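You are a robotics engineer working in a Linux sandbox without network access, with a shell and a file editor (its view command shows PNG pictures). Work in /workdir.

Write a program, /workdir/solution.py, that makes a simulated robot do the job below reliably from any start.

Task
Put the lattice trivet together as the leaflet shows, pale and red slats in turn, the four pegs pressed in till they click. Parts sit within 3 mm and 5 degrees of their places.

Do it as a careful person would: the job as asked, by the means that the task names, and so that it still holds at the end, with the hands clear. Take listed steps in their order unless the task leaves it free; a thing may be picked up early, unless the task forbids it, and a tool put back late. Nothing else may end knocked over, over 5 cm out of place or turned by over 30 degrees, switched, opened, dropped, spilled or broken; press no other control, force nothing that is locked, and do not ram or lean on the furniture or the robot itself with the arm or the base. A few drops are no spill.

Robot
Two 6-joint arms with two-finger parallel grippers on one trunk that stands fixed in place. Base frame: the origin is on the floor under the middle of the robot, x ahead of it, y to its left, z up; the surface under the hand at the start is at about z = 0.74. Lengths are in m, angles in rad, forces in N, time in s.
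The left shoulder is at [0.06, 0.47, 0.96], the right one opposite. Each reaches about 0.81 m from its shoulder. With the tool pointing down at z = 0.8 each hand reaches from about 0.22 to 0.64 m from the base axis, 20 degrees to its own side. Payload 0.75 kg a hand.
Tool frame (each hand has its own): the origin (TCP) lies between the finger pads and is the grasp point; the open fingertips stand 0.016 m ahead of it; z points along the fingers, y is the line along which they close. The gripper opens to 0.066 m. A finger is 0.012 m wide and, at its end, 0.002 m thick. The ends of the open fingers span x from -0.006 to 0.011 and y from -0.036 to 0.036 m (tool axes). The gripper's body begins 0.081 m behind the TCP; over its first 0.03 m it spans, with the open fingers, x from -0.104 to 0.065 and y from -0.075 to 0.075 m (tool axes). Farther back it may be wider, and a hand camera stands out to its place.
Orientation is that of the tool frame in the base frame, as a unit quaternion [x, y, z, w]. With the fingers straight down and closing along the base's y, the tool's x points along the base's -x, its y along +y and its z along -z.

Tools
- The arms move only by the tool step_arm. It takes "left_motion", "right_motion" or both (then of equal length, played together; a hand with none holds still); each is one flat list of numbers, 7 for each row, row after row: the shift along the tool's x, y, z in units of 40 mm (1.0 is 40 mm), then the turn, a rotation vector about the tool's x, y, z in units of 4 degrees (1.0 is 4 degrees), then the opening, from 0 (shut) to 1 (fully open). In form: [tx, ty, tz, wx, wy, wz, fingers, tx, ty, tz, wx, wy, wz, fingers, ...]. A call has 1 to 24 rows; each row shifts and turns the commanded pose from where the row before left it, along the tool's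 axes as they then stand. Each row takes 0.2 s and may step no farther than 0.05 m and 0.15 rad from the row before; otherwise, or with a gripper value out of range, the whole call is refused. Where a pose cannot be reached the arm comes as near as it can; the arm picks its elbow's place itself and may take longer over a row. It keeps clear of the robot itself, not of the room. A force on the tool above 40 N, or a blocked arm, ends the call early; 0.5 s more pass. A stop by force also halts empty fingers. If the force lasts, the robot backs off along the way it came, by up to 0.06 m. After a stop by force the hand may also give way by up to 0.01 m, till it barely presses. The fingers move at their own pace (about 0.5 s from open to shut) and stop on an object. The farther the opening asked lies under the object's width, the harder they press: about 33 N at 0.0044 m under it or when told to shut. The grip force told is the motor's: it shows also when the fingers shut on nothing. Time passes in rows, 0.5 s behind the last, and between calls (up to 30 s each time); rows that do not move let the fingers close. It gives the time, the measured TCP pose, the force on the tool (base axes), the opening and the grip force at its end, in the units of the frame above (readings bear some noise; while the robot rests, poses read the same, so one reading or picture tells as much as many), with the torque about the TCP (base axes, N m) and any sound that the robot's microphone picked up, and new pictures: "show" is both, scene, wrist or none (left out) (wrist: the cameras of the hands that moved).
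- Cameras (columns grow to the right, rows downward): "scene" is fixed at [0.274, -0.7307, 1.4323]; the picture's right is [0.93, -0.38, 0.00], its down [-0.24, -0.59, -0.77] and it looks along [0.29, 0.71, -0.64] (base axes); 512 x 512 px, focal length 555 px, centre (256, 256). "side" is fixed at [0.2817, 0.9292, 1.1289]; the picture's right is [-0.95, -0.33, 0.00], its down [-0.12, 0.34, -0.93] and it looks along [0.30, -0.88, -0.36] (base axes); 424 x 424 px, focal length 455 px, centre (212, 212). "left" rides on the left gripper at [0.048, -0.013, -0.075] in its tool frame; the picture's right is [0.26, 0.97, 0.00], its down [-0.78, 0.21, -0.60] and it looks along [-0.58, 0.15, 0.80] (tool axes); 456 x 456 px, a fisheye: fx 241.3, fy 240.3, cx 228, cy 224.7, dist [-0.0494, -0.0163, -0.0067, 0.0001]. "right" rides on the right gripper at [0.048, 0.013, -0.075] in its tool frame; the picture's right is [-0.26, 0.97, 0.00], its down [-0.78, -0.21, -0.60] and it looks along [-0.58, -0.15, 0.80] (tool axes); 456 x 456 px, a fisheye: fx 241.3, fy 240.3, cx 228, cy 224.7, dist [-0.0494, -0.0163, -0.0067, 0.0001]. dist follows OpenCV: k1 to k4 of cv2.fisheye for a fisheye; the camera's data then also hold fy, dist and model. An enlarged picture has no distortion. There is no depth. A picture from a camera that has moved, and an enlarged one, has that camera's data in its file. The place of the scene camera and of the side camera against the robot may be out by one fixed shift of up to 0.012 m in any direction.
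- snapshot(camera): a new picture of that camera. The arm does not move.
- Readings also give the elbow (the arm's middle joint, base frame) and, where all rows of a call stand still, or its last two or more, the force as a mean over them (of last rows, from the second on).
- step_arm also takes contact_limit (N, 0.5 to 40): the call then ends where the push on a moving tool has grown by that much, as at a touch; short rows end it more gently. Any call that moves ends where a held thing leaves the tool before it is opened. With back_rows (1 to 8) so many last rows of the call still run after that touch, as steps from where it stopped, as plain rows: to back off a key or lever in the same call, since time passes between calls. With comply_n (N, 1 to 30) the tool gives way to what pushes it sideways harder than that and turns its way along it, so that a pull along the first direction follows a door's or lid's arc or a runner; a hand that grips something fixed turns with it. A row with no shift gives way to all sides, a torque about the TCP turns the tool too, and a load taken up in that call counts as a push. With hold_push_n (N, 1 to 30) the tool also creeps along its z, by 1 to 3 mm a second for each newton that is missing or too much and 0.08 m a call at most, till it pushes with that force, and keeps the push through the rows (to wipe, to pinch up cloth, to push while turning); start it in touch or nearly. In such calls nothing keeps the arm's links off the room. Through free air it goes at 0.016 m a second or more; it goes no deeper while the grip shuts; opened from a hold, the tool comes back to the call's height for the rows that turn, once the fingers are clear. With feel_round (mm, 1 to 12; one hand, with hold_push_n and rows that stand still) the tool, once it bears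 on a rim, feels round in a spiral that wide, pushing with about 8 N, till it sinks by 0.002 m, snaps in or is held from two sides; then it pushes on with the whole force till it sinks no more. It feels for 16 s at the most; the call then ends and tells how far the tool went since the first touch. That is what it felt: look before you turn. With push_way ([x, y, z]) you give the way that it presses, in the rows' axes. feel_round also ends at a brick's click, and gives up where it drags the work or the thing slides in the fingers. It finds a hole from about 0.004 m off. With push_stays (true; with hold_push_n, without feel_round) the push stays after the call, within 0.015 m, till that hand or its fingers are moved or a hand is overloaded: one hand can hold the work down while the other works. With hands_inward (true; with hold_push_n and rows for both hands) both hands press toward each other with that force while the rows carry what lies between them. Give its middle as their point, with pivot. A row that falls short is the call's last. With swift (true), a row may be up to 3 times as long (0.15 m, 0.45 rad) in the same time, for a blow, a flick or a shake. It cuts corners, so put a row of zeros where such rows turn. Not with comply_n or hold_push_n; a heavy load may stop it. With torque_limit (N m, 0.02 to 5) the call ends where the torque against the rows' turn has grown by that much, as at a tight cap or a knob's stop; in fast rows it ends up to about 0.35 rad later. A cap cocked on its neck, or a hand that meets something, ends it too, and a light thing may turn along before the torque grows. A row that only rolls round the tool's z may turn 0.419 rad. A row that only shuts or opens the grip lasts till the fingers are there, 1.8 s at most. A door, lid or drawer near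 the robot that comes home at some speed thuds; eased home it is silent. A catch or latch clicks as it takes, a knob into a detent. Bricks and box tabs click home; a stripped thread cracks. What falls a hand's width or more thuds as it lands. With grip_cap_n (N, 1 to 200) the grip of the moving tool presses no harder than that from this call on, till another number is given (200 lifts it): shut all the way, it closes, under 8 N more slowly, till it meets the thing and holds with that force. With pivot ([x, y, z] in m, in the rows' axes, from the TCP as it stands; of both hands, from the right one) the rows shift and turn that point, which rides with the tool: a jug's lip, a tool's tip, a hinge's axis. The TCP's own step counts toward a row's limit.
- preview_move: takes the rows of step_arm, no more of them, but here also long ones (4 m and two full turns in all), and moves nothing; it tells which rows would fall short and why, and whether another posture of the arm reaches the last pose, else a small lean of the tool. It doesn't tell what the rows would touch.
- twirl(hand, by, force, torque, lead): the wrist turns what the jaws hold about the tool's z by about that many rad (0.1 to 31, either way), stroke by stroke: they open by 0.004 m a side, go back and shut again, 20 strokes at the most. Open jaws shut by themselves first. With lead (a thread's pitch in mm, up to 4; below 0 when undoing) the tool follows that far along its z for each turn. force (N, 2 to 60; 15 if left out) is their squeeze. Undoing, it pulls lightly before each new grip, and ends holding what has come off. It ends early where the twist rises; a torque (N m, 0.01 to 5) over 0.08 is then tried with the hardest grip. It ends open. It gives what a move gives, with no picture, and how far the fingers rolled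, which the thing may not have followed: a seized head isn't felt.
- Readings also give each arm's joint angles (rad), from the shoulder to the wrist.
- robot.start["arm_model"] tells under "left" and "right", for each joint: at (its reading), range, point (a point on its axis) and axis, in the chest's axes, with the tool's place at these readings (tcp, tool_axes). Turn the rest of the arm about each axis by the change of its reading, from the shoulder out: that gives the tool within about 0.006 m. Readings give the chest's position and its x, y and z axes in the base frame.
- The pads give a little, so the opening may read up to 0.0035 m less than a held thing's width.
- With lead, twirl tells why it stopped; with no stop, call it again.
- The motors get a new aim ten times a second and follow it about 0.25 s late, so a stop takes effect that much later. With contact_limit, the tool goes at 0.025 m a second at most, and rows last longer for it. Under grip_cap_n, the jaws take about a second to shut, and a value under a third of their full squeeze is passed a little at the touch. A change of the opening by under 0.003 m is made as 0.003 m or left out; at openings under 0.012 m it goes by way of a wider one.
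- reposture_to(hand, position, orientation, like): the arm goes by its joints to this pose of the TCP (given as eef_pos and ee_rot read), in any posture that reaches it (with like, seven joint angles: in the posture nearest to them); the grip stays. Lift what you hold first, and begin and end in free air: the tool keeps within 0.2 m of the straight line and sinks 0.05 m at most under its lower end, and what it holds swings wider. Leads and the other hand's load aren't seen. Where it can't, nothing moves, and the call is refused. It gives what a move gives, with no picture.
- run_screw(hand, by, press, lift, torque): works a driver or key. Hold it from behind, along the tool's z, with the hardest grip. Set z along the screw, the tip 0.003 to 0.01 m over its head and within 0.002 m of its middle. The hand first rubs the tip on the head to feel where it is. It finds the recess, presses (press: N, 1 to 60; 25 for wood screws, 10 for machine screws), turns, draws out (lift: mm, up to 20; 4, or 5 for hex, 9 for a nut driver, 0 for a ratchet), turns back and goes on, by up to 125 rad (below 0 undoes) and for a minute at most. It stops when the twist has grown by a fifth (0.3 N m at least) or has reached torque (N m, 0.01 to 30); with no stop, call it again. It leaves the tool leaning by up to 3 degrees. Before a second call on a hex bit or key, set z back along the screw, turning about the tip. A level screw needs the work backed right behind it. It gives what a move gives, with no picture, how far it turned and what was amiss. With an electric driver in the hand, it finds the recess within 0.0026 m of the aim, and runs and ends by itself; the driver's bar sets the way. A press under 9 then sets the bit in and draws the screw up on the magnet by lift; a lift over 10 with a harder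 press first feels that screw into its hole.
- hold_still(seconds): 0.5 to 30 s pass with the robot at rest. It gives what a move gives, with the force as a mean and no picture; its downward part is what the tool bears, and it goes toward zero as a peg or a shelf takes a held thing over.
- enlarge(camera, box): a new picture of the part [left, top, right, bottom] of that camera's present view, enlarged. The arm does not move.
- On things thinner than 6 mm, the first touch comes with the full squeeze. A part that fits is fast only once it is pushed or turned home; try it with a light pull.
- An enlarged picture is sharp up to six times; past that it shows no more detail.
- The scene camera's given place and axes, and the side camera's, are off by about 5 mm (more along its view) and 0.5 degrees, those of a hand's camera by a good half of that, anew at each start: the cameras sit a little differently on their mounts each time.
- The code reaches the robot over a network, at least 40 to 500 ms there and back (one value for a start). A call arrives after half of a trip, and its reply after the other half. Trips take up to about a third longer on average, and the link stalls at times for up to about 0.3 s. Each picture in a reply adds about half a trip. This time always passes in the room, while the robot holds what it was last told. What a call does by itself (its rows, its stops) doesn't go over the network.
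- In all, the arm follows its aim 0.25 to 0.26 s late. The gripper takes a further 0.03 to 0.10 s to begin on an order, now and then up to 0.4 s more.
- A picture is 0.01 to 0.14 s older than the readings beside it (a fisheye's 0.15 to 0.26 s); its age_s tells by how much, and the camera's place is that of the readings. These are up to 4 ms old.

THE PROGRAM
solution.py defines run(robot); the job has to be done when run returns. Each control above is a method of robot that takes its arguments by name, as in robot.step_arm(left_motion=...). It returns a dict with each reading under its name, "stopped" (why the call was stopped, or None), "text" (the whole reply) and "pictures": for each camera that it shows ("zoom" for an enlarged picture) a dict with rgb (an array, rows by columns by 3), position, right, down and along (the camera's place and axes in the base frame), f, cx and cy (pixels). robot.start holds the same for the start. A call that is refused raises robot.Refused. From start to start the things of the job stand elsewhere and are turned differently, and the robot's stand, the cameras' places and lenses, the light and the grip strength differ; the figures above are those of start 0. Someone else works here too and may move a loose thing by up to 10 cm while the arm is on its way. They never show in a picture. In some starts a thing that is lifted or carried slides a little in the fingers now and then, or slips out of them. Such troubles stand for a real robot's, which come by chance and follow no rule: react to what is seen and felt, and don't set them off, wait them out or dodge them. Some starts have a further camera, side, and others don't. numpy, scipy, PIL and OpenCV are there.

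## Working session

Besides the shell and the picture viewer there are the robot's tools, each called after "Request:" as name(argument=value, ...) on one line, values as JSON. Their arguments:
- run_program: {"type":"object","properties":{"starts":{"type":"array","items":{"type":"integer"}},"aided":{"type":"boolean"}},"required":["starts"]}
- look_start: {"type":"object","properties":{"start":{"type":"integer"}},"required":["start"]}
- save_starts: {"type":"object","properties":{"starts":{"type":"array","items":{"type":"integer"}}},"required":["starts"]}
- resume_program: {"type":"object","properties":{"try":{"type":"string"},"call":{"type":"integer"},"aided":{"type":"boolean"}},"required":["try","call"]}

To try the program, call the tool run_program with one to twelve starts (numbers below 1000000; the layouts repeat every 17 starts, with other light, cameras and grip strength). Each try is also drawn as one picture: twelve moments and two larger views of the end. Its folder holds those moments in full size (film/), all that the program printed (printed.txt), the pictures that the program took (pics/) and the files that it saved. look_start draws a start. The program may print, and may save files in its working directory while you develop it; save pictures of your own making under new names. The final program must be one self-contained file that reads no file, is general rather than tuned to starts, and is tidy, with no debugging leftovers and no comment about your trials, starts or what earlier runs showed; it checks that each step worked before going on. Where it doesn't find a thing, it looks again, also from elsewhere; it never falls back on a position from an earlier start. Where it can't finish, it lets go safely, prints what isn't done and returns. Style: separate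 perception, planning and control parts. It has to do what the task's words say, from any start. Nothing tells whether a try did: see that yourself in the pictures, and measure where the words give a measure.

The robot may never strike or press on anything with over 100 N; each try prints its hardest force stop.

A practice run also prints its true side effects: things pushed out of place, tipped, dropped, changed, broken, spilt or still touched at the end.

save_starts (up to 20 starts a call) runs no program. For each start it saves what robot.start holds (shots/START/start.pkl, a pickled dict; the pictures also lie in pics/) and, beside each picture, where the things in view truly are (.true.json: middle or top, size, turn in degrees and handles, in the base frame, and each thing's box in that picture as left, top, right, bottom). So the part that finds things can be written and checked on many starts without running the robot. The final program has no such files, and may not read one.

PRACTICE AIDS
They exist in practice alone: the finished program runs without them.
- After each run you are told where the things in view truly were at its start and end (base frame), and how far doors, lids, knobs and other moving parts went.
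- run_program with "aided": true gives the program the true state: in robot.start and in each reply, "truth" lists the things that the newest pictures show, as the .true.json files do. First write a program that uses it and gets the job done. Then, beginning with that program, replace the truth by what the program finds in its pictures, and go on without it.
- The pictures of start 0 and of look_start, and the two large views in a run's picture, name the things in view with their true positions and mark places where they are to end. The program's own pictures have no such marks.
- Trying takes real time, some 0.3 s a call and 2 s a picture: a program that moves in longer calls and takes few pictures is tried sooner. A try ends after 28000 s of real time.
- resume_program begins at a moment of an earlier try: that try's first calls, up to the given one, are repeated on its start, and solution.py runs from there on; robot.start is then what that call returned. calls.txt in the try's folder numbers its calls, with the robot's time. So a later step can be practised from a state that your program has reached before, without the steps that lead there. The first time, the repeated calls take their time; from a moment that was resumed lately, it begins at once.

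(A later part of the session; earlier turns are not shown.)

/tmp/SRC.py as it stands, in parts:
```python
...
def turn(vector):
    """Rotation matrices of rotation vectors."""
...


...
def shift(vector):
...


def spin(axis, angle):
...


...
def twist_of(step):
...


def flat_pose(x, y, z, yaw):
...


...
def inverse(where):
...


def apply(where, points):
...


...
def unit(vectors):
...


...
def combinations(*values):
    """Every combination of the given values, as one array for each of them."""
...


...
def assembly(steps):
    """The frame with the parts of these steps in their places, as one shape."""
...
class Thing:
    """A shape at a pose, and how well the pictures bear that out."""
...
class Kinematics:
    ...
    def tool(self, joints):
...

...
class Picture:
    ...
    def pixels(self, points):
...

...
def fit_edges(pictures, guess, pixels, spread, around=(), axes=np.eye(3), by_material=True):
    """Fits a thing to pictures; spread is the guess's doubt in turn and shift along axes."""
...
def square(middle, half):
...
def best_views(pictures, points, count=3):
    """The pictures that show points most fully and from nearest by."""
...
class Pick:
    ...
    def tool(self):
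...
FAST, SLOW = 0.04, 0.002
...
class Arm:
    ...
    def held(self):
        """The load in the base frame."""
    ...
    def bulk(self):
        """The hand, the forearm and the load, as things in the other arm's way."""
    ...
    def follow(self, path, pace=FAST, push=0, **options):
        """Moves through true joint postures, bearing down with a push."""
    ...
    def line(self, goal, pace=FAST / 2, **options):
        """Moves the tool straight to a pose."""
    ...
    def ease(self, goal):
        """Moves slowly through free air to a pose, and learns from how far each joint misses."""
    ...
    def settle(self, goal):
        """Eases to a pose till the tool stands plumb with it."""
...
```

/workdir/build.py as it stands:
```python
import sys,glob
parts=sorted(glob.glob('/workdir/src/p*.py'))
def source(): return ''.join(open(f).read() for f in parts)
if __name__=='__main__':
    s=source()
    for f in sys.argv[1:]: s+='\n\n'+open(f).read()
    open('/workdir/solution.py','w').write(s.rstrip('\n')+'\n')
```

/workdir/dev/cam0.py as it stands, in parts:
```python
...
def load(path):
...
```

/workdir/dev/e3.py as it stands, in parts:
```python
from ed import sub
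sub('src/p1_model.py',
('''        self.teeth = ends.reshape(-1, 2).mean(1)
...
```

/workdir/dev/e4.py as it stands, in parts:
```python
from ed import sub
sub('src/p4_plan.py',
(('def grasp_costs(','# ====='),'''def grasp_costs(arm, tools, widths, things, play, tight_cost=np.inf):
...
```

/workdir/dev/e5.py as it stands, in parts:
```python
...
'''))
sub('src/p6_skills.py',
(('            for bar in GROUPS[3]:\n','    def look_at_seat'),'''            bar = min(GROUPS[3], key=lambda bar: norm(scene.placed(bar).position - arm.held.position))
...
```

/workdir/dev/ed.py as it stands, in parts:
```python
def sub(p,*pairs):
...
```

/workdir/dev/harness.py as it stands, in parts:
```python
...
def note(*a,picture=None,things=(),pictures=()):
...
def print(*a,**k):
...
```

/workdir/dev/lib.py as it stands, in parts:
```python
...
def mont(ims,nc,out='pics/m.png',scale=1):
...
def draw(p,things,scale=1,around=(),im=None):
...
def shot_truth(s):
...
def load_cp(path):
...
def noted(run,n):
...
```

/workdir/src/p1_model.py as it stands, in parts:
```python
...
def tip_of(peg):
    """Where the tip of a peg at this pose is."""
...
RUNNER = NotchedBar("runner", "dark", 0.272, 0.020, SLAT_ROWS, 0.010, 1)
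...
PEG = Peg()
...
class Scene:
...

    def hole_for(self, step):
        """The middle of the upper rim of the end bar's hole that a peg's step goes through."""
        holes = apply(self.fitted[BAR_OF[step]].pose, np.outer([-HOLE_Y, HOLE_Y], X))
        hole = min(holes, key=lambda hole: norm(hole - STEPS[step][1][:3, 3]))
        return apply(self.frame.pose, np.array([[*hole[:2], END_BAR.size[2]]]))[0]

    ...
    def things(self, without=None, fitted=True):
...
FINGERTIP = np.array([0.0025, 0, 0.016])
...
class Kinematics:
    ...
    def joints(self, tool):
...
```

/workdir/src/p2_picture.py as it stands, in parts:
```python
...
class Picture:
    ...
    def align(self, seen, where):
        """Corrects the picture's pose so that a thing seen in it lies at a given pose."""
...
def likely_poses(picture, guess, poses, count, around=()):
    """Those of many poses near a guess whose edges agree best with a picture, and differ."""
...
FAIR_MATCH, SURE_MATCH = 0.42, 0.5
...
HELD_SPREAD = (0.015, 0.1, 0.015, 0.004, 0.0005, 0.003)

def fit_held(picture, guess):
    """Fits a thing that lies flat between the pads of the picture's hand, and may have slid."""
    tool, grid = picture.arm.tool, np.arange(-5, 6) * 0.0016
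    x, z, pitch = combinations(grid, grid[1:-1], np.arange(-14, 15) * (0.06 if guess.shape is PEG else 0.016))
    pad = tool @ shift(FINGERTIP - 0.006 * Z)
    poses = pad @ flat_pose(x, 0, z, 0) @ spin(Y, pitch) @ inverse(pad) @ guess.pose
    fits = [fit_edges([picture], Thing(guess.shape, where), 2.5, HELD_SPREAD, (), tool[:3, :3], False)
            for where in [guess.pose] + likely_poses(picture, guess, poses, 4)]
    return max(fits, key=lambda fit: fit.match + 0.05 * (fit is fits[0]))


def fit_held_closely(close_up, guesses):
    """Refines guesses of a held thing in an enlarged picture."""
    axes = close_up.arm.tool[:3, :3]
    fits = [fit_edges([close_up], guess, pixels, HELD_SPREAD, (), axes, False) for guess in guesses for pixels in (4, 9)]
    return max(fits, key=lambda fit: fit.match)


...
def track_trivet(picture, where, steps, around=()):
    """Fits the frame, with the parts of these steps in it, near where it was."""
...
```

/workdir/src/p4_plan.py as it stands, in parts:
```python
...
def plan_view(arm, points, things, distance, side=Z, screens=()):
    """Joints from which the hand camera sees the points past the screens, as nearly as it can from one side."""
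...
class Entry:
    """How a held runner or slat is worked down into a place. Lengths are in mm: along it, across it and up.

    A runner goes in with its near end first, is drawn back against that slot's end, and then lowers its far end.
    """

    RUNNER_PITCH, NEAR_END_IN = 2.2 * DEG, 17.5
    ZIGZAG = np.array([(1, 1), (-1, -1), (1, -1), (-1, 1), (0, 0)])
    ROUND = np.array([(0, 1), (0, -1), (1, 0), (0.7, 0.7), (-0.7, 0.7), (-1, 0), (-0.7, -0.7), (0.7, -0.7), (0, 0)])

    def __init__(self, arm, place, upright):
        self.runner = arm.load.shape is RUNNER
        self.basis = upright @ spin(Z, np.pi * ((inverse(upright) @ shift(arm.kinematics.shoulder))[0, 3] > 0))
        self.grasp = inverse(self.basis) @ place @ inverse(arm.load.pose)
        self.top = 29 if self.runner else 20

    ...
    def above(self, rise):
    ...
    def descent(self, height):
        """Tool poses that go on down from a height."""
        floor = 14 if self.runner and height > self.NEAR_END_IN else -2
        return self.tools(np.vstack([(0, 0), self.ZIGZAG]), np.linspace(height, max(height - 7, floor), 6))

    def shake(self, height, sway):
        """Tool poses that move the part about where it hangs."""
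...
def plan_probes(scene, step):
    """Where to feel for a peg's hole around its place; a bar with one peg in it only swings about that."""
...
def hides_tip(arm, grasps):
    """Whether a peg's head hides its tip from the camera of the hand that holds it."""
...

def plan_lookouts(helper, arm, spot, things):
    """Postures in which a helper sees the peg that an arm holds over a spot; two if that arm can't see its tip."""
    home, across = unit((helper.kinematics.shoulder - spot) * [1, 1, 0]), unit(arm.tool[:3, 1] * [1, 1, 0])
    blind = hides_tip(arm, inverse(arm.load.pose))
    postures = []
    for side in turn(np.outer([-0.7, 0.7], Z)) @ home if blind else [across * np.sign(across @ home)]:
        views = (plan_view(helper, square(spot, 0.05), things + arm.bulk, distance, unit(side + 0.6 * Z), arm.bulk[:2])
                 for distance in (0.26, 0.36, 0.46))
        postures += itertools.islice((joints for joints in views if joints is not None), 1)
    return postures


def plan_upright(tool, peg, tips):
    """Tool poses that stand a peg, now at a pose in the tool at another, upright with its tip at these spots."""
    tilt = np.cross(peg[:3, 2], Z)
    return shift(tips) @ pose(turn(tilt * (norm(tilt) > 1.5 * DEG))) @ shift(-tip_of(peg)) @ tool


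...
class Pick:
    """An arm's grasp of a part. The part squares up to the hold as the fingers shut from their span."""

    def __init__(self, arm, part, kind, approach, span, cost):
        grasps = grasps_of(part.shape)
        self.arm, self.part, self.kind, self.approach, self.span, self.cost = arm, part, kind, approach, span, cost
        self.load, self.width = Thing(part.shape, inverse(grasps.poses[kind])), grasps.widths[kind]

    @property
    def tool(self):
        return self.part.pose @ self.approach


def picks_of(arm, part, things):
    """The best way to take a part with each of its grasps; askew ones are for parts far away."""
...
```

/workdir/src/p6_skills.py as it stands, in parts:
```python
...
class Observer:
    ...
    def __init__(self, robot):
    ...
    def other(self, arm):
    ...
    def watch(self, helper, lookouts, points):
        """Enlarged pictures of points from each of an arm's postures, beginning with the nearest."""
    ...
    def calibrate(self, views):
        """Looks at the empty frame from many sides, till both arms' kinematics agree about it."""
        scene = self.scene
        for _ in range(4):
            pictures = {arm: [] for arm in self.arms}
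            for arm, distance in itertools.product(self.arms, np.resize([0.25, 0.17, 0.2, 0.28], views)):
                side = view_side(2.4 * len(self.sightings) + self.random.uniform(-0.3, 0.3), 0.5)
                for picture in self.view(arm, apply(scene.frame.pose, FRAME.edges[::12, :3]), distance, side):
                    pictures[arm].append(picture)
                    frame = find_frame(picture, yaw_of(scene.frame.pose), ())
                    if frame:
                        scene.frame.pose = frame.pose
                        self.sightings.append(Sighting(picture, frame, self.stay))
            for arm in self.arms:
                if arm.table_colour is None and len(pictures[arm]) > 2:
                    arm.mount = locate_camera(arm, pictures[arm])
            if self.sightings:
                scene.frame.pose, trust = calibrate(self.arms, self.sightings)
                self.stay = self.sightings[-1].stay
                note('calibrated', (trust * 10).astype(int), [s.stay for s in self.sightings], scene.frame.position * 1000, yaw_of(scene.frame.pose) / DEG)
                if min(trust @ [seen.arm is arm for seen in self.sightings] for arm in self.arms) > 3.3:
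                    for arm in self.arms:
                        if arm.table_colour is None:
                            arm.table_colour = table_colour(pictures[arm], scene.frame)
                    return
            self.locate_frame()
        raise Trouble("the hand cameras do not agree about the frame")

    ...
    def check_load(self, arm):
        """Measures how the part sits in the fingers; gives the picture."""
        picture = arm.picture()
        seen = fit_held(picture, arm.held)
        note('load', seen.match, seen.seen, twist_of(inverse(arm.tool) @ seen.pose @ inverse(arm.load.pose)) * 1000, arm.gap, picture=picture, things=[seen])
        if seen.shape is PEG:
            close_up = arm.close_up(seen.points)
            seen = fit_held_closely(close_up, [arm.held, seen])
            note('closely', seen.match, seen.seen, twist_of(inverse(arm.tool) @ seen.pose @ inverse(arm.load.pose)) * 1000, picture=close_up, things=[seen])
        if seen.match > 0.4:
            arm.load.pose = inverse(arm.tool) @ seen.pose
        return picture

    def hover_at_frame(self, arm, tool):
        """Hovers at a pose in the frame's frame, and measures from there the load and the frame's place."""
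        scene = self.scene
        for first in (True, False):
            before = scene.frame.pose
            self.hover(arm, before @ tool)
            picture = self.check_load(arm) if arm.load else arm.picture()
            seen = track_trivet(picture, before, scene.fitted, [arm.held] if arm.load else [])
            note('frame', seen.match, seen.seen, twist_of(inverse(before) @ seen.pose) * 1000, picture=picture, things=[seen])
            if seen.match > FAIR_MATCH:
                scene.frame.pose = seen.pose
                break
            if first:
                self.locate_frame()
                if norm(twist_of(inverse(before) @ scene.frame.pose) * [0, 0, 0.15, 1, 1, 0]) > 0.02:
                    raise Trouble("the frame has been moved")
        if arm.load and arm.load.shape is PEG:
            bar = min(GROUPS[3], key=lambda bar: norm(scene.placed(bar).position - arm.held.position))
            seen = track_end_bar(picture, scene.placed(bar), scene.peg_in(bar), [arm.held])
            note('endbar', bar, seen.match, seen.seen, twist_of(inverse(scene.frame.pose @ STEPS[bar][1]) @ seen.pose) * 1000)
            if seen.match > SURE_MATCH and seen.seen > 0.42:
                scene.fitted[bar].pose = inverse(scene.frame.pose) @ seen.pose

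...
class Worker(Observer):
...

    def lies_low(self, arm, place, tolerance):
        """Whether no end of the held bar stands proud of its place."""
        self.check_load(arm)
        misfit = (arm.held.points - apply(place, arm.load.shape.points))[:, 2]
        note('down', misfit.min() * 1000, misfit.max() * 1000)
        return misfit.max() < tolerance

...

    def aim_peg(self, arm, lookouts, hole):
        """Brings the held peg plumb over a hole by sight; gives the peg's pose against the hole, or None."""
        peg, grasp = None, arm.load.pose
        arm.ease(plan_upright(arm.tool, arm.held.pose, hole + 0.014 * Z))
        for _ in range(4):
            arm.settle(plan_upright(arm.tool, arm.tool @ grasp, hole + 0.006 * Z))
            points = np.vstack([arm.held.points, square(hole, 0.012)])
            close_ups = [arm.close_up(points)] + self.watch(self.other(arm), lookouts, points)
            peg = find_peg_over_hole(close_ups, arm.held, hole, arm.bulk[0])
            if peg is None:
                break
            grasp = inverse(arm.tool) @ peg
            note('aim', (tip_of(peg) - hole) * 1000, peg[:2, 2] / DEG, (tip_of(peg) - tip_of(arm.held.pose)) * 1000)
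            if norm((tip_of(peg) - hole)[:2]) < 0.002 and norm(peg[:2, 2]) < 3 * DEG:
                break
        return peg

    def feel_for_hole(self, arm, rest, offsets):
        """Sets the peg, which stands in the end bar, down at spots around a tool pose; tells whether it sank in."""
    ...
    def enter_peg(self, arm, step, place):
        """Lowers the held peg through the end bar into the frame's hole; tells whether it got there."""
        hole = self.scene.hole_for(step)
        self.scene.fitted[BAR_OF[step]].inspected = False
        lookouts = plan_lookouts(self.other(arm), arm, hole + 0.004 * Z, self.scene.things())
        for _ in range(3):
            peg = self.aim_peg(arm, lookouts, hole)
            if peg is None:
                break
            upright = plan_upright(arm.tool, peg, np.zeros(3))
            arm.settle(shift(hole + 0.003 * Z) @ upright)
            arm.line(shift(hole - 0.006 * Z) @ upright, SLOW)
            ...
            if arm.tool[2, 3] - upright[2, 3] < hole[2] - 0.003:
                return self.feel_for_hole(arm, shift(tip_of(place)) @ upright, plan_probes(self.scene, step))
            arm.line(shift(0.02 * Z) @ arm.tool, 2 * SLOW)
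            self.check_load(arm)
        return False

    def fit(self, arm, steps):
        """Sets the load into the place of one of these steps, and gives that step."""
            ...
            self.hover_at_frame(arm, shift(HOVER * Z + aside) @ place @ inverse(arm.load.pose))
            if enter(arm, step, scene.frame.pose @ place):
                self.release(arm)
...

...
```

View /workdir/pics/m.png

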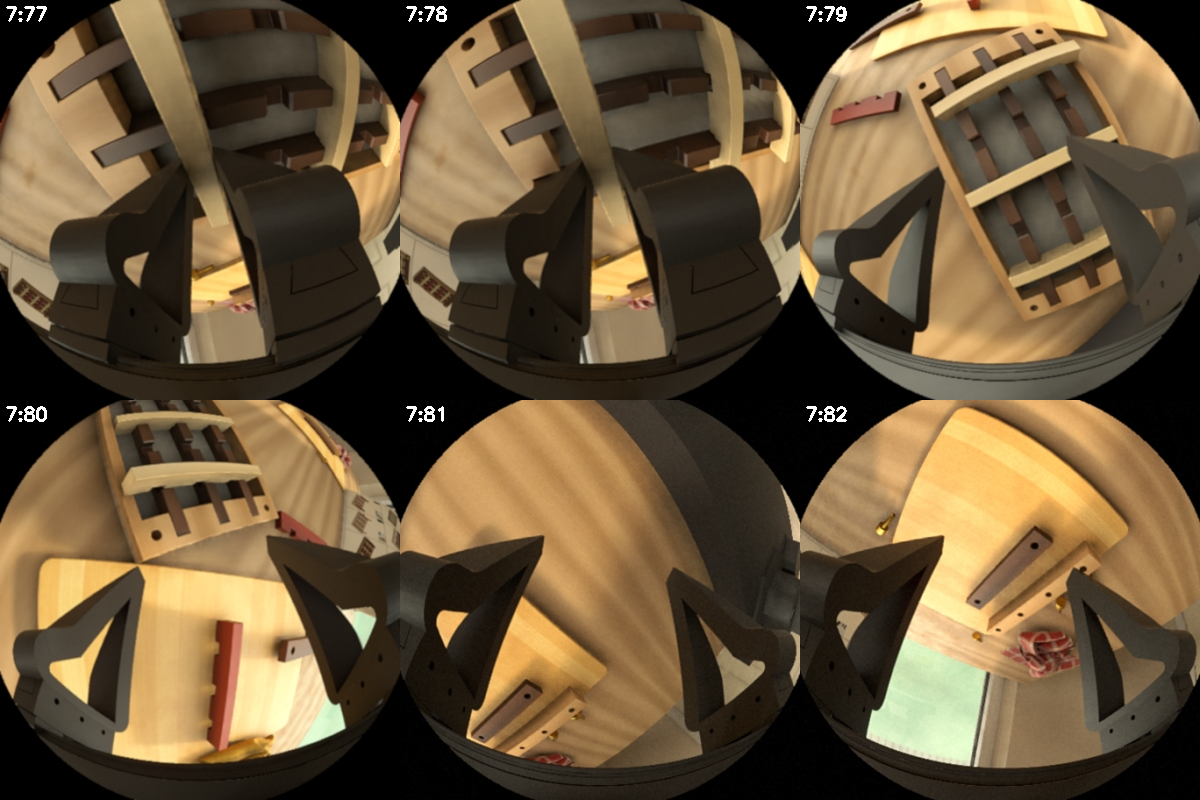

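```bash
cd /workdir/dev; cat > g1.py <<'E'
from lib import *
p,T=noted('041_start7',76); fr=T[0].pose
print('frame',fr[:3,3])
ims=[]
for n in (66,67,70,71,74,77,78):
    p,T=noted('041_start7',n)
    sh=assembly((0,1,2,3,4)); best=None
    for dz in (0,0.005,0.01,0.015,0.02):
      for tilt in (0,0.05,-0.05,0.1,-0.1):
        for t2 in (0,0.05,-0.05,.1,-.1):
          f=fit_edges([p],Thing(sh,fr@shift(dz*Z)@spin(X,tilt)@spin(Y,t2)),5,(0.05,)*3+(0.005,)*3,T,by_material=False)
          if best is None or f.match>best.match: best=f
    loc=inverse(fr)@T[0].pose
    print(n,'tool',p.arm.tool[:3,3]*1000,'match',round(best.match,2),twist_of(inverse(fr)@best.pose)*1000,'slat ends z',apply(loc,np.array([[-.073,0,-.013],[.073,0,-.013]]))[:,2]*1000)
    if n>=77: ims.append(draw(p,[best,T[0]],1.3))
mont(ims,2)
E
python3 g1.py
```

```text
frame [ 0.36 -0.11  0.77]
66 tool [ 444.01 -123.68  786.09] match 0.74 [ 4.08 -0.65 -4.8   1.64  0.36 -0.48] slat ends z [ -5.92 -18.95]
67 tool [ 445.41 -123.39  815.02] match 0.74 [ 3.87 -0.09 -4.7   1.79  0.37 -0.72] slat ends z [23.74  9.92]
70 tool [ 440.48 -128.33  787.01] match 0.69 [-1.4  -1.86 -3.99 -0.52 -0.41  0.08] slat ends z [ -3.54 -17.72]
71 tool [ 439.06 -127.04  816.57] match 0.5 [  58.05 -101.41    1.87   -2.88   -0.04   18.73] slat ends z [26.38 12.68]
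74 tool [ 439.52 -128.07  814.08] match 0.76 [-2.76 -1.98 -1.66 -0.01  0.86 -0.22] slat ends z [22.93 12.06]
77 tool [ 439.91 -129.52  785.98] match 0.74 [-1.84  1.57 -9.25 -0.93 -1.61 -0.01] slat ends z [ -3.46 -16.08]
78 tool [ 438.14 -130.63  809.49] match 0.52 [ -6.72  -0.88 -10.06  -1.35  -1.37   0.04] slat ends z [22.99  6.25]
```

View /workdir/pics/m.png

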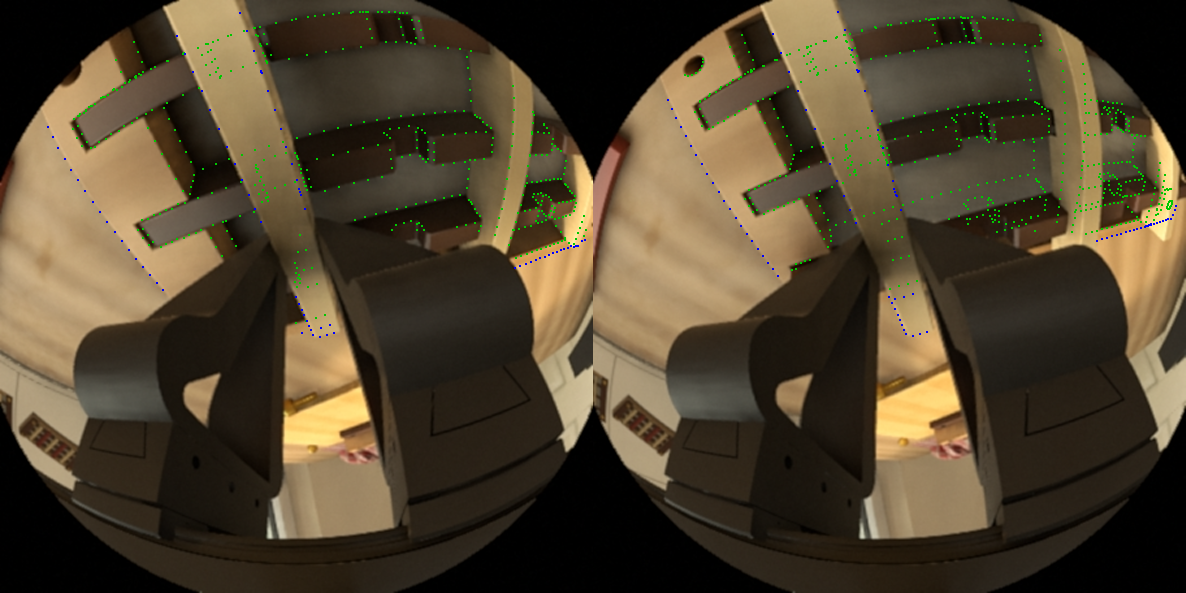

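```bash
cd /workdir/runs; for r in 041_start0 041_start7; do grep -E "fit |stage|down|load|seat|frame " $r/notes.txt | cut -c1-130 | head -75 | grep -v "seat.*n0.*XX" ; done | awk '{ if ($0 ~ /seat/ && p ~ /seat/) {p=""; next} p=$0; print}' | head -130
```

```text
#294 [n065] frame 0.857 0.334 [ 1.6  1.8  0.5 -0.3 -0.4  0.1]
#342 [n068] load 0.720 0.436 [-19.    6.8  -5.9   2.1  -0.3  -1. ] 0.011
#342  fit runner 2 0.002 left 1.155
#345 [n069] load 0.661 0.438 [-8.3 -1.2 -1.   0.1 -0.  -0.1] 0.011
#345 [n070] frame 0.866 0.213 [-0.8 -0.9  0.1  0.9 -0.4  0.4]
#349  stage 0 22.624 [  2.2 -37.1   1.6   2.    1.3  22.6] [-5.2  7.1  2.9]
#351  stage 0 15.233 [ -1.  -41.8   5.9   3.9   0.4  15.2] [-4.5  5.7  2.1]
#353  stage 0 8.305 [ -5.1 -40.6   4.1  -1.6   0.9   8.3] [-2.7  5.8  2.7]
#354  stage 0 2.423 [ -1.7 -15.4   6.2  -1.7   0.7   2.4] [-1.3  2.1  1.7]
#355 [n071] load 0.756 0.432 [-1.7 -9.8  6.2  0.1  0.  -0. ] 0.011
#355  down 1.421 2.943
#366 [n072] seat 2 0.625 0.589 [-6.5 -0.7  1.1 -0.9  0.3  0.1]
#375 [n075] load 0.702 0.464 [-14.9  -5.   -1.9  -0.7  -0.3  -1.1] 0.011
#375  fit runner 1 0.010 left 6.393
#379 [n076] load 0.673 0.472 [-10.8   4.4  -4.8   0.3  -0.1  -0.3] 0.011
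#379 [n077] frame 0.789 0.293 [-4.3 -1.3 -0.8 -2.   0.7 -0.3]
#383  stage 0 20.138 [ -4.5 -34.6   2.4   1.6  -0.1  20.1] [-3.6  3.8  0.9]
#385  stage 0 15.526 [ -3.9 -38.6   4.4   3.5  -0.6  15.5] [-6.4  9.3  2.2]
#387  stage 0 9.344 [ -3.6 -38.7   2.6  -0.1  -0.3   9.3] [-3.9  8.1  1.7]
#389  stage 0 5.104 [ -4.3 -14.1   3.   -0.8   0.2   5.1] [-4.   8.5  1.4]
#391  stage 0 0.735 [-2.7 -1.5  5.1 -0.2  0.1  0.7] [-7.  12.5  4.6]
#392 [n078] load 0.707 0.468 [-4.7 -1.1  2.  -0.1 -0.   0.2] 0.011
#392  down 0.366 0.530
#407 [n079] seat 1 0.634 0.694 [11.2  4.2  2.4  0.5 -0.1  0.3]
#418 [n082] load 0.651 0.409 [-23.   -1.8   3.9   1.8  -0.4  -1.2] 0.011
#418  fit runner 0 0.027 left 18.094
#421 [n083] load 0.628 0.389 [-17.2   1.5   7.5   0.1  -0.4  -0.1] 0.011
#421 [n084] frame 0.735 0.332 [ 0.9  4.4  0.3 -0.4  0.4  0.3]
#425  stage 0 20.391 [  1.8 -40.9   8.6   3.9   1.7  20.4] [-3.7  8.1  2.4]
#427  stage 0 13.938 [  0.6 -43.3   6.5   4.8   1.2  13.9] [-4.9  9.5  2.4]
#429  stage 0 9.165 [ -4.7 -34.4   3.5  -0.5  -0.    9.2] [-3.1  6.8  2.4]
#431  stage 0 5.505 [ -6.3 -13.6   1.3  -1.3   0.3   5.5] [-1.5  3.9  2.8]
#433  stage 0 0.062 [-0.1 -4.   2.3 -1.5  0.7  0.1] [-4.4  8.2  3. ]
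#434 [n085] load 0.690 0.385 [10.   1.4  5.1 -0.2  0.4  0.3] 0.011
#434  down -0.600 0.289
#447 [n086] seat 0 0.623 0.609 [-14.1  -0.7  -0.3  -0.6  -0.6   0.2]
#456 [n089] load 0.819 0.298 [-12.3   0.4 -12.7   0.   -0.5   0.1] 0.011
#456  fit pale slat 3 0.001 right 0.627
#459 [n090] load 0.874 0.307 [-12.6 -31.7   1.3   0.5  -0.5   0. ] 0.011
#459 [n091] frame 0.649 0.409 [ 3.7 -3.9 -3.7 -0.6  0.8  0. ]
#463  stage 0 11.788 [ 4.7 -0.1 -0.8 -0.2 -0.1 11.8] [-4.1 -6.3  2.7]
#465  stage 0 3.534 [-0.6 -1.1 -0.2 -0.5  0.   3.5] [-3.  -6.2  1.7]
#467  stage 0 -2.684 [-2.7 -4.4  0.1  0.8 -0.1 -2.7] [-4.4 -8.5  4.1]
#468 [n092] load 0.739 0.308 [  7.9 -17.3   6.2   0.3   0.1   0.3] 0.011
#468  down -4.241 -0.926
#478 [n093] seat 3 0.684 0.775 [45.5 -2.6 -6.   0.3  0.4 -0.5]
#488 [n096] load 0.840 0.298 [-12.1 -11.9  -8.   -0.3  -0.7   0.5] 0.011
#488  fit pale slat 4 0.000 right 1.067
#491 [n097] load 0.926 0.305 [-6.6 -0.5  0.4  0.1 -0.2  0.8] 0.011
#491 [n098] frame 0.673 0.490 [-1.6 -2.5 -0.9 -0.2 -0.  -0.2]
#495  stage 0 8.966 [ 3.3  1.  -3.1 -0.5  0.3  9. ] [-6.1 -8.1  1.8]
#497  stage 0 1.372 [-1.   1.8  2.8 -0.  -0.1  1.4] [-4.9 -6.1  0.9]
#498 [n099] load 0.864 0.305 [ 4.5 -3.9  4.7  0.2 -0.   0.2] 0.011
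#498  down 1.054 1.445
#507 [n100] seat 4 0.739 0.774 [13.  -2.3 -2.5 -0.2 -0.2 -0.3]
#84 [n014] frame 0.865 0.379 [ 0.6  0.5 -3.4  0.3 -0.5  0.5]
#130 [n017] load 0.402 0.381 [-17.5 -25.   -0.8   0.4  -0.7  -0.2] 0.011
#130  fit runner 2 0.050 left 25.451
#133 [n018] load 0.571 0.388 [ 12.7 -17.5  11.8   0.2   0.2  -0.1] 0.011
#133 [n019] frame 0.789 0.409 [-0.2 -1.  -0.1 -0.1 -0.   0.8]
#137  stage 0 22.106 [ -1.4 -37.5  -4.2   3.4   1.1  22.1] [-4.1 10.2  1.5]
#139  stage 0 14.228 [  2.9 -38.2   5.3   3.    3.2  14.2] [-5.2  8.9  4. ]
#141  stage 0 12.234 [ -3.2 -42.2  -0.5   0.5   2.3  12.2] [-1.   5.   5.8]
#144  stage 1 11.289 [  0.2 -37.    6.7  -2.8   4.2  11.3] [  5.5 -11.7  -2.9]
#145  stage 0 10.587 [ -0.3 -19.9   1.3  -1.6   2.3  10.6] [-6.3 15.3  9.7]
#148  stage 1 11.290 [  0.2 -37.    6.7  -3.2   3.7  11.3] [  5.7 -10.6  -2.3]
#151  stage 2 10.971 [  5.9 -36.1  -0.4  -2.6   2.6  11. ] [  4.9 -10.2  -2.4]
#154  stage 3 5.625 [  7.7 -31.3  -3.6  -4.1   1.8   5.6] [  5.  -13.6  -6.5]
#155  stage 0 0.662 [ 1.3  1.5  0.3 -2.3  1.   0.7] [-7.4 14.5  8.7]
#156 [n020] load 0.664 0.397 [ 5.3 -7.7 -1.8 -1.1  0.5  0.6] 0.011
#156  down -1.899 0.696
#170 [n021] seat 2 0.657 0.641 [-6.3  3.5  1.8 -0.3 -0.  -0.1]
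#179 [n024] load 0.615 0.541 [ 8.9 18.9 11.1 -1.   0.3 -1.8] 0.011
#179  fit runner 1 0.033 right 16.868
#183 [n025] load 0.689 0.541 [ -6.8 -11.1  -6.8  -0.5  -0.3   0.9] 0.011
#183 [n026] frame 0.807 0.327 [-0.3 -0.4  8.  -4.   1.5 -0.8]
#186  stage 0 22.077 [ -2.  -40.6   1.3   1.6   0.   22.1] [0.8 0.3 2.2]
#187  stage 0 15.538 [ -0.5 -38.2   1.4   1.2  -0.6  15.5] [1.1 1.8 2.1]
#189  stage 0 10.245 [  7.8 -40.5  -1.5  -0.2  -0.   10.2] [ 0.6 -0.8  2.1]
#190  stage 0 4.575 [  1.  -21.3  -3.5  -0.4  -0.2   4.6] [-2.7 -4.7  2.4]
#191  stage 0 0.730 [ 0.3 -7.1 -0.1 -0.5  0.4  0.7] [ 1.9 -1.4  4.7]
#192 [n027] load 0.685 0.547 [16.2  8.3  3.7 -0.2 -0.1 -0. ] 0.011
#192  down 0.656 1.149
#203 [n028] seat 1 0.689 0.851 [ 4.6  1.4  0.2  0.1 -0.6  0.7]
#213 [n031] load 0.728 0.234 [-12.9 -11.6   8.9   0.   -0.2  -0.7] 0.011
#213  fit runner 0 1.297 left 23.433
#216 [n032] load 0.686 0.234 [-3.3  5.8  2.1 -0.1 -0.1  0.2] 0.011
#216 [n033] frame 0.675 0.356 [ 2.1  2.9 -0.8  0.6 -0.1  0.1]
#220  stage 0 20.534 [ -0.1 -38.8  -1.    0.1   0.4  20.5] [-2.4  9.3  1.2]
#222  stage 0 15.681 [  1.8 -38.   -0.2   0.8  -0.2  15.7] [-3.6 15.1  0.8]
#224  stage 0 14.598 [ -2.3 -41.4   2.6  -0.6   0.5  14.6] [-1.5 11.8  3.2]
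#227  stage 1 11.886 [ 10.5 -32.1   1.6  -3.4   2.4  11.9] [  4.5 -14.6  -3.1]
#228  stage 0 7.004 [  3.2 -18.7   2.6  -2.9   1.4   7. ] [-2.6 10.3  1.3]
#229  stage 0 2.589 [ 3.4 -1.7  3.2 -2.2  1.4  2.6] [-3.6 14.9  2.2]
#230 [n034] load 0.429 0.230 [-6.3 23.3  1.6  0.2 -0.2 -1.3] 0.011
#230  down -0.781 5.222
#243 [n035] seat 0 0.658 0.759 [-3.5  3.4  1.4  0.  -0.6  0.6]
#252 [n038] load 0.820 0.474 [-24.3 -15.2  -5.    0.8  -0.5   0.4] 0.011
#252  fit pale slat 4 0.000 right 1.520
#255 [n039] load 0.869 0.491 [-13.8 -15.1  -1.    0.2  -0.4   0.5] 0.011
#255 [n040] frame 0.683 0.550 [ 2.9 -0.5 -3.2 -2.8  0.5  0.4]
#259  stage 0 10.927 [-2.8  6.8  0.1 -1.6  0.2 10.9] [-4.  -3.6  1.3]
#261  stage 0 5.262 [ 0.1  0.1 -2.3  0.   1.1  5.3] [-2.2 -4.8  3.2]
#263  stage 0 0.712 [-1.9 -3.2  0.8 -0.1  1.2  0.7] [-1.4 -0.8  2.3]
#264 [n041] load 0.837 0.536 [73.7 -9.6 -3.2 -3.4 -0.2  3.6] 0.011
#264  down -4.463 -1.734
#273 [n042] seat 4 0.796 0.734 [16.3  6.5  0.4 -0.3 -0.1 -0.1]
#282 [n045] load 0.810 0.535 [-32.4 -46.3   0.4   0.7  -0.9   0.4] 0.011
#282  fit pale slat 3 0.001 right 3.004
#285 [n046] load 0.836 0.549 [-12.2  21.7  -0.9  -1.5  -0.4   0. ] 0.011
#285 [n047] frame 0.689 0.561 [ 0.5 -2.3 -1.3 -0.6 -0.3 -0.5]
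#289  stage 0 14.719 [  0.4 -19.8  -1.4   3.7   1.2  14.7] [-3.2 -6.6  0.1]
#291  stage 0 9.564 [ -3.8 -19.2   1.7   3.2   0.    9.6] [-3.6 -7.   0.9]
#293  stage 0 5.644 [  2.1 -13.6  -1.3   3.2   0.    5.6] [ -4.1 -10.8   4.2]
#295  stage 0 0.151 [ -5.2 -10.9   3.6   1.6  -0.3   0.2] [-4.9 -9.2  1.7]
#296 [n048] load 0.745 0.542 [77.4  3.8 -3.9 -5.  -0.1  3.8] 0.011
#296  down -4.469 -2.423
#305 [n049] seat 3 0.744 0.769 [22.8  2.8 -2.1  0.7  0.  -0. ]
#314 [n052] load 0.767 0.622 [ 44.2 -61.6  11.6   0.9  -0.3  -1.8] 0.011
#314  fit pale slat 5 0.042 right 21.972
#318 [n053] load 0.493 0.639 [-28.   -0.3  -0.1   0.   -0.1   5.4] 0.011
#318 [n054] frame 0.766 0.552 [-5.4  2.9  2.   0.9  0.  -0.4]
#321  stage 0 13.262 [-6.6 -5.4 -2.2  1.5 -1.  13.3] [-3.6 -2.   1.5]
#322  stage 0 9.695 [-3.7 -7.5 -0.6  2.7  0.1  9.7] [-5.9 -2.1  1.6]
#324  stage 0 6.369 [-5.1 -6.1 -1.8  1.5  0.4  6.4] [-4.5 -1.2  3.1]
```

```bash
cd /workdir; cp -r src /tmp/src_0800; cat dev/ed.py; cat > dev/g2.py <<'E'
from ed import sub
sub('src/p2_picture.py',
(('def fit_held(picture, guess):','def fit_held_closely'),'''def fit_held(pictures, guess, around=()):
    """Fits a thing that lies flat between the pads of the first picture's hand, and may have slid."""
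    tool, grid = pictures[0].arm.tool, np.arange(-5, 6) * 0.0016
    x, z, pitch = combinations(grid, grid[1:-1], np.arange(-14, 15) * (0.06 if guess.shape is PEG else 0.016))
    pad = tool @ shift(FINGERTIP - 0.006 * Z)
    poses = pad @ flat_pose(x, 0, z, 0) @ spin(Y, pitch) @ inverse(pad) @ guess.pose
    fits = [fit_edges(pictures, Thing(guess.shape, where), 2.5, HELD_SPREAD, around, tool[:3, :3], False)
            for where in [guess.pose] + likely_poses(pictures[-1], guess, poses, 4, around)]
    return max(fits, key=lambda fit: fit.match + 0.05 * (fit is fits[0]))


'''))
sub('src/p1_model.py',
('''    def hole_for(self, step):''','''    @property
    def trivet(self):
        """The frame and the fitted parts, as one thing."""
        return Thing(assembly(tuple(sorted(self.fitted))), self.frame.pose)

    def hole_for(self, step):'''))
sub('src/p4_plan.py',
('''    def __init__(self, arm, place, upright):
        self.runner = arm.load.shape is RUNNER
        self.basis = upright @ spin(Z, np.pi * ((inverse(upright) @ shift(arm.kinematics.shoulder))[0, 3] > 0))''',
'''    def __init__(self, arm, place):
        self.runner = arm.load.shape is RUNNER
        self.basis = place @ spin(Z, np.pi * ((inverse(place) @ shift(arm.kinematics.shoulder))[0, 3] > 0))'''),
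('''        return self.tools(np.vstack([(0, 0), self.ZIGZAG]), np.linspace(height, max(height - 7, floor), 6))''',
'''        return self.tools(self.ZIGZAG * self.runner, np.linspace(height, max(height - 7, floor), len(self.ZIGZAG)))'''),
('ZIGZAG = np.array([(1, 1),','ZIGZAG = np.array([(0, 0), (1, 1),'),
(('def plan_lookouts','def plan_upright'),'''def plan_lookouts(helper, arm, spot, things):
    """Postures in which a helper sees what an arm holds over a spot; two for a peg whose tip that arm can't see."""
    home, across = unit((helper.kinematics.shoulder - spot) * [1, 1, 0]), unit(arm.tool[:3, 1] * [1, 1, 0])
    blind = arm.load.shape is PEG and hides_tip(arm, inverse(arm.load.pose))
    region, postures = square(spot, max(0.05, 0.4 * arm.load.shape.size[0])), []
    for side in turn(np.outer([-0.7, 0.7], Z)) @ home if blind else [across * np.sign(across @ home)]:
        views = (plan_view(helper, region, things + arm.bulk, distance, unit(side + 0.6 * Z), arm.bulk[:2])
                 for distance in (0.26, 0.36, 0.46))
        postures += itertools.islice((joints for joints in views if joints is not None), 1)
    return postures


'''))
sub('src/p6_skills.py',
('seen = fit_held(picture, arm.held)','seen = fit_held([picture], arm.held)'),
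('''    def hover_at_frame(self, arm, tool):''','''    def sight_load(self, arm, lookouts):
        """Measures the frame's place, and the held bar against it, with both hands' cameras."""
        scene = self.scene
        pictures = [arm.picture()] + self.watch(self.other(arm), lookouts, np.vstack([scene.frame.points, arm.held.points]))
        for picture in pictures:
            trivet = track_trivet(picture, scene.frame.pose, scene.fitted, arm.bulk)
            note('  trivet', picture.arm.side, trivet.match, trivet.seen, twist_of(inverse(scene.frame.pose) @ trivet.pose) * 1000)
            if trivet.match > FAIR_MATCH and picture.arm is arm:
                scene.frame.pose = trivet.pose
            elif trivet.match > FAIR_MATCH:
                picture.align(trivet, scene.frame.pose)
        seen = fit_held(pictures, arm.held, arm.bulk[:2] + [scene.trivet])
        for picture in pictures:
            note('sight', seen.match, seen.seen, twist_of(inverse(arm.tool) @ seen.pose @ inverse(arm.load.pose)) * 1000, picture=picture, things=[Thing(seen.shape, inverse(picture.offset) @ seen.pose)])
        if seen.match > 0.35:
            arm.load.pose = inverse(arm.tool) @ seen.pose

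    def hover_at_frame(self, arm, tool):'''),
(('    def lies_low','    def aim_peg'),'''    def proudness(self, arm, place):
        """How far the higher end of the held bar stands over a place in the frame."""
        misfit = apply(inverse(self.scene.frame.pose), arm.held.points) - apply(place, arm.load.shape.points)
        note('down', misfit[:, 2].min() * 1000, misfit[:, 2].max() * 1000, misfit.mean(0) * 1000)
        return misfit[:, 2].max()

    def work_down(self, arm, entry):
        """Lowers the held bar as far as it goes, shaking it where it hangs."""
        arm.ease(entry.above(7))
        arm.settle(entry.above(0))
        height = lowest = entry.height(arm.tool)
        stalls = 0
        while height > 2.5 and stalls < (4 if height > 5 else 2):
            tools = entry.shake(height, 1 + 1.5 * stalls) if stalls else entry.descent(height)
            arm.follow(arm.kinematics.joints(tools), SLOW, push=5 * bool(stalls))
            height = entry.height(arm.tool)
            note('stage', stalls, height, twist_of(inverse(entry.basis) @ arm.tool @ inverse(entry.grasp)) * 1000, arm.force)
            stalls, lowest = (0, height) if height < lowest - 2.5 else (stalls + 1, lowest)

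    def enter_bar(self, arm, step, place):
        """Works the held runner or slat into a place in the frame; tells whether it got there."""
        frame = self.scene.frame
        lookouts = plan_lookouts(self.other(arm), arm, (frame.pose @ place)[:3, 3] + 0.02 * Z, self.scene.things())
        self.sight_load(arm, lookouts)
        for _ in range(2):
            self.work_down(arm, Entry(arm, frame.pose @ place))
            self.sight_load(arm, lookouts)
            if self.proudness(arm, place) < (0.010 if arm.load.shape is RUNNER else 0.005):
                return True
            arm.line(Entry(arm, frame.pose @ place).above(10), 2 * SLOW)
            self.sight_load(arm, lookouts)
        return False

    def lay_end_bar(self, arm, step, place):
        """Lays the held end bar on a place of the frame; tells whether it got there."""
        tool = self.scene.frame.pose @ place @ inverse(arm.load.pose)
        arm.line(shift(0.024 * Z) @ tool)
        for height in (0.011, 0.004):
            arm.ease(shift(height * Z) @ tool)
        arm.line(tool, SLOW)
        note('stage', 0, (arm.tool - tool)[2, 3] * 1000, (arm.tool - tool)[:3, 3] * 1000, arm.force)
        self.check_load(arm)
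        return self.proudness(arm, place) < 0.007

'''),
('return self.feel_for_hole(arm, shift(tip_of(place)) @ upright, plan_probes(self.scene, step))',
 '''rest = shift(tip_of(self.scene.frame.pose @ place)) @ upright
                return self.feel_for_hole(arm, rest, plan_probes(self.scene, step))'''),
('if enter(arm, step, scene.frame.pose @ place):','if enter(arm, step, place):'),
('''        for _ in range(4):
            cost, step, place = plan_fitting''','''        for _ in range(3):
            cost, step, place = plan_fitting'''),
)
E
python3 dev/g2.py; cd dev; python3 -c "import lib"; cd ..; grep -n "checkpoint" runs/041_start0/notes.txt | cut -c1-80; grep -vE "   ease|align|stage|load" runs/041_start0/notes.txt | cut -c1-330 | awk '/^#507/{f=1} f' | head -30; grep found runs/041_start0/notes.txt | head -3 | cut -c1-700
```

```text
def sub(p,*pairs):
    p='/workdir/'+p; s=open(p).read()
    for a,b in pairs:
        if isinstance(a,tuple):
            i=s.index(a[0]); j=s.index(a[1],i) if a[1] else len(s); s=s[:i]+b+s[j:]
        else:
            assert a in s,a; s=s.replace(a,b)
    open(p,'w').write(s)
37:#331  == checkpoint [0, 1, 2] clock 721 cpu 151
56:#360  == checkpoint [0, 1] clock 790 cpu 153
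61:#366  == checkpoint [0, 1] clock 800 cpu 154
81:#398  == checkpoint [0] clock 879 cpu 155
86:#407  == checkpoint [0] clock 900 cpu 157
106:#440  == checkpoint [3, 4, 5] clock 985 cpu 158
111:#447  == checkpoint [3, 4, 5] clock 998 cpu 160
129:#471  == checkpoint [4, 5] clock 1060 cpu 161
134:#478  == checkpoint [4, 5] clock 1074 cpu 163
151:#501  == checkpoint [5] clock 1131 cpu 164
156:#507  == checkpoint [5] clock 1140 cpu 166
163:#554  == checkpoint [5] clock 1240 cpu 190
168:#593  == checkpoint [5] clock 1304 cpu 207
181:#692  == checkpoint [5] clock 1532 cpu 266
188:#738  == checkpoint [5] clock 1632 cpu 292
#507 [n100] seat 4 0.739 0.774 [13.  -2.3 -2.5 -0.2 -0.2 -0.3]
#507 [n101] seat 4 0.739 0.774 [13.  -2.3 -2.5 -0.2 -0.2 -0.3]
#507  == checkpoint [5] clock 1140 cpu 166
#547 [n113] survey
#547  found [('red', 610, -305, 763, 1, 0.73), ('red', 548, -293, 762, 1, 0.54), ('end', 654, -288, 756, 3, 0.69), ('end', 548, 341, 754, 2, 0.64), ('peg', 516, 396, 783, 0, 0.47), ('peg', 401, 431, 745, 175, 0.41), ('peg', 714, 418, 750, 81, 0.39), ('peg', 663, 437, 745, 175, 0.37)]
#554 [n114] search [418.  -46.3 760. ] 0.045 []
#554 [n115] search [418.  -46.3 760. ] 0.045 []
#554  TROUBLE no pale slat is in sight 
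#554  drags 1.046 0 False
#554  == checkpoint [5] clock 1240 cpu 190
#593 [n127] survey
#593  found [('red', 610, -305, 763, 1, 0.73), ('red', 548, -293, 762, 1, 0.54), ('end', 654, -288, 756, 3, 0.69), ('end', 548, 341, 754, 2, 0.64), ('peg', 516, 396, 783, 0, 0.47), ('peg', 401, 431, 745, 175, 0.41), ('peg', 714, 418, 750, 81, 0.39), ('peg', 663, 437, 745, 175, 0.37)]
#593  TROUBLE no pale slat is in sight 
#593  drags 1.046 0 False
#593  == checkpoint [5] clock 1304 cpu 207
#631 [n139] survey
#631  found [('red', 610, -305, 763, 1, 0.73), ('red', 548, -293, 762, 1, 0.54), ('end', 654, -288, 756, 3, 0.69), ('end', 548, 341, 754, 2, 0.64), ('peg', 516, 396, 783, 0, 0.47), ('peg', 401, 431, 745, 175, 0.41), ('peg', 714, 418, 750, 81, 0.39), ('peg', 663, 437, 745, 175, 0.37)]
#638 [n140] search [378.9 -78.3 760. ] 0.045 []
#638 [n141] search [378.9 -78.3 760. ] 0.045 []
#645 [n142] search [412.7 -46.2 760. ] 0.045 []
#645 [n143] search [412.7 -46.2 760. ] 0.045 []
#645  TROUBLE no pale slat is in sight 
#685 [n155] survey
#685  found [('red', 610, -305, 763, 1, 0.73), ('red', 548, -293, 762, 1, 0.54), ('end', 654, -288, 756, 3, 0.69), ('end', 548, 341, 754, 2, 0.64), ('peg', 516, 396, 783, 0, 0.47), ('peg', 401, 431, 745, 175, 0.41), ('peg', 714, 418, 750, 81, 0.39), ('peg', 663, 437, 745, 175, 0.37)]
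#692 [n156] search [402.  -41.7 760. ] 0.045 []
#692 [n157] search [402.  -41.7 760. ] 0.045 []
#692  drags 1.046 0 False
#692  == checkpoint [5] clock 1532 cpu 266
#731 [n169] survey
#731  found [('red', 610, -305, 763, 1, 0.73), ('red', 548, -293, 762, 1, 0.54), ('end', 654, -288, 756, 3, 0.69), ('end', 548, 341, 754, 2, 0.64), ('peg', 516, 396, 783, 0, 0.47), ('peg', 401, 431, 745, 175, 0.41), ('peg', 714, 418, 750, 81, 0.39), ('peg', 663, 437, 745, 175, 0.37)]
#76  found [('run', 521, 257, 760, 0, 0.68), ('run', 533, 290, 760, 0, 0.64), ('run', 533, 202, 760, 0, 0.58), ('red', 610, -305, 763, 1, 0.73), ('red', 548, -293, 762, 1, 0.54), ('end', 654, -288, 756, 3, 0.69), ('end', 548, 341, 754, 2, 0.64), ('pal', 502, -295, 763, 1, 0.75), ('pal', 410, -299, 763, 0, 0.58), ('peg', 516, 396, 783, 0, 0.47), ('peg', 401, 431, 745, 175, 0.41), ('peg', 714, 418, 750, 81, 0.39), ('peg', 663, 437, 745, 175, 0.37)]
#129  found [('run', 521, 257, 760, 0, 0.68), ('run', 533, 290, 760, 0, 0.64), ('run', 533, 202, 760, 0, 0.58), ('red', 610, -305, 763, 1, 0.73), ('red', 548, -293, 762, 1, 0.54), ('end', 654, -288, 756, 3, 0.69), ('end', 548, 341, 754, 2, 0.64), ('pal', 502, -295, 763, 1, 0.75), ('pal', 410, -299, 763, 0, 0.58), ('peg', 516, 396, 783, 0, 0.47), ('peg', 401, 431, 745, 175, 0.41), ('peg', 714, 418, 750, 81, 0.39), ('peg', 663, 437, 745, 175, 0.37)]
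#140  TROUBLE reposture_to was refused: it found no way there; nothing moved 
```

```bash
cd /workdir/dev; cat > g3.py <<'E'
from lib import *
job=load_cp('041_start0/cp_507.pkl'); sc=job.scene
P=[noted('041_start0',n)[0] for n in list(range(102,114))+list(range(116,128))]
tr=[t for t in shot_truth(0) if t['name']=='pale slat']
print(tr)
spot=np.array([0.727,-0.32,0.746])
V=best_views(P[:12],square(spot,0.07),3)+best_views(P[12:],square(spot,0.07),3)
ims=[]
for p in V:
    c=np.clip(p.pixels(spot[None])[0],90,366).astype(int)
    ims.append(cv2.resize(p.rgb[c[1]-90:c[1]+90,c[0]-90:c[0]+90],(400,400),interpolation=cv2.INTER_CUBIC))
mont(ims,3)
print([(t.shape.name,t.position) for t in sc.fixtures])
E
python3 g3.py
```

```text
[{'name': 'pale slat', 'centre': [0.409, -0.301, 0.763], 'size': [0.146, 0.012, 0.026], 'yaw': -88.0, 'tilt': 0, 'foot_top_z': [0.75, 0.776]}, {'name': 'pale slat', 'centre': [0.727, -0.32, 0.746], 'size': [0.146, 0.012, 0.026], 'yaw': -90.0, 'tilt': 90, 'foot_top_z': [0.74, 0.752]}, {'name': 'pale slat', 'centre': [0.501, -0.298, 0.763], 'size': [0.146, 0.012, 0.026], 'yaw': -88.0, 'tilt': 0, 'foot_top_z': [0.75, 0.776], 'box': [-9, 150, -7, 155]}]
[('board', array([ 0.55, -0.29,  0.74])), ('board', array([0.55, 0.3 , 0.74])), ('peg holder', array([0.55, 0.4 , 0.75])), ('leaflet', array([0.72, 0.  , 0.74])), ('cloth', array([0.  , 0.  , 0.74])), ('cloth', array([0.  , 0.  , 0.74]))]
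```

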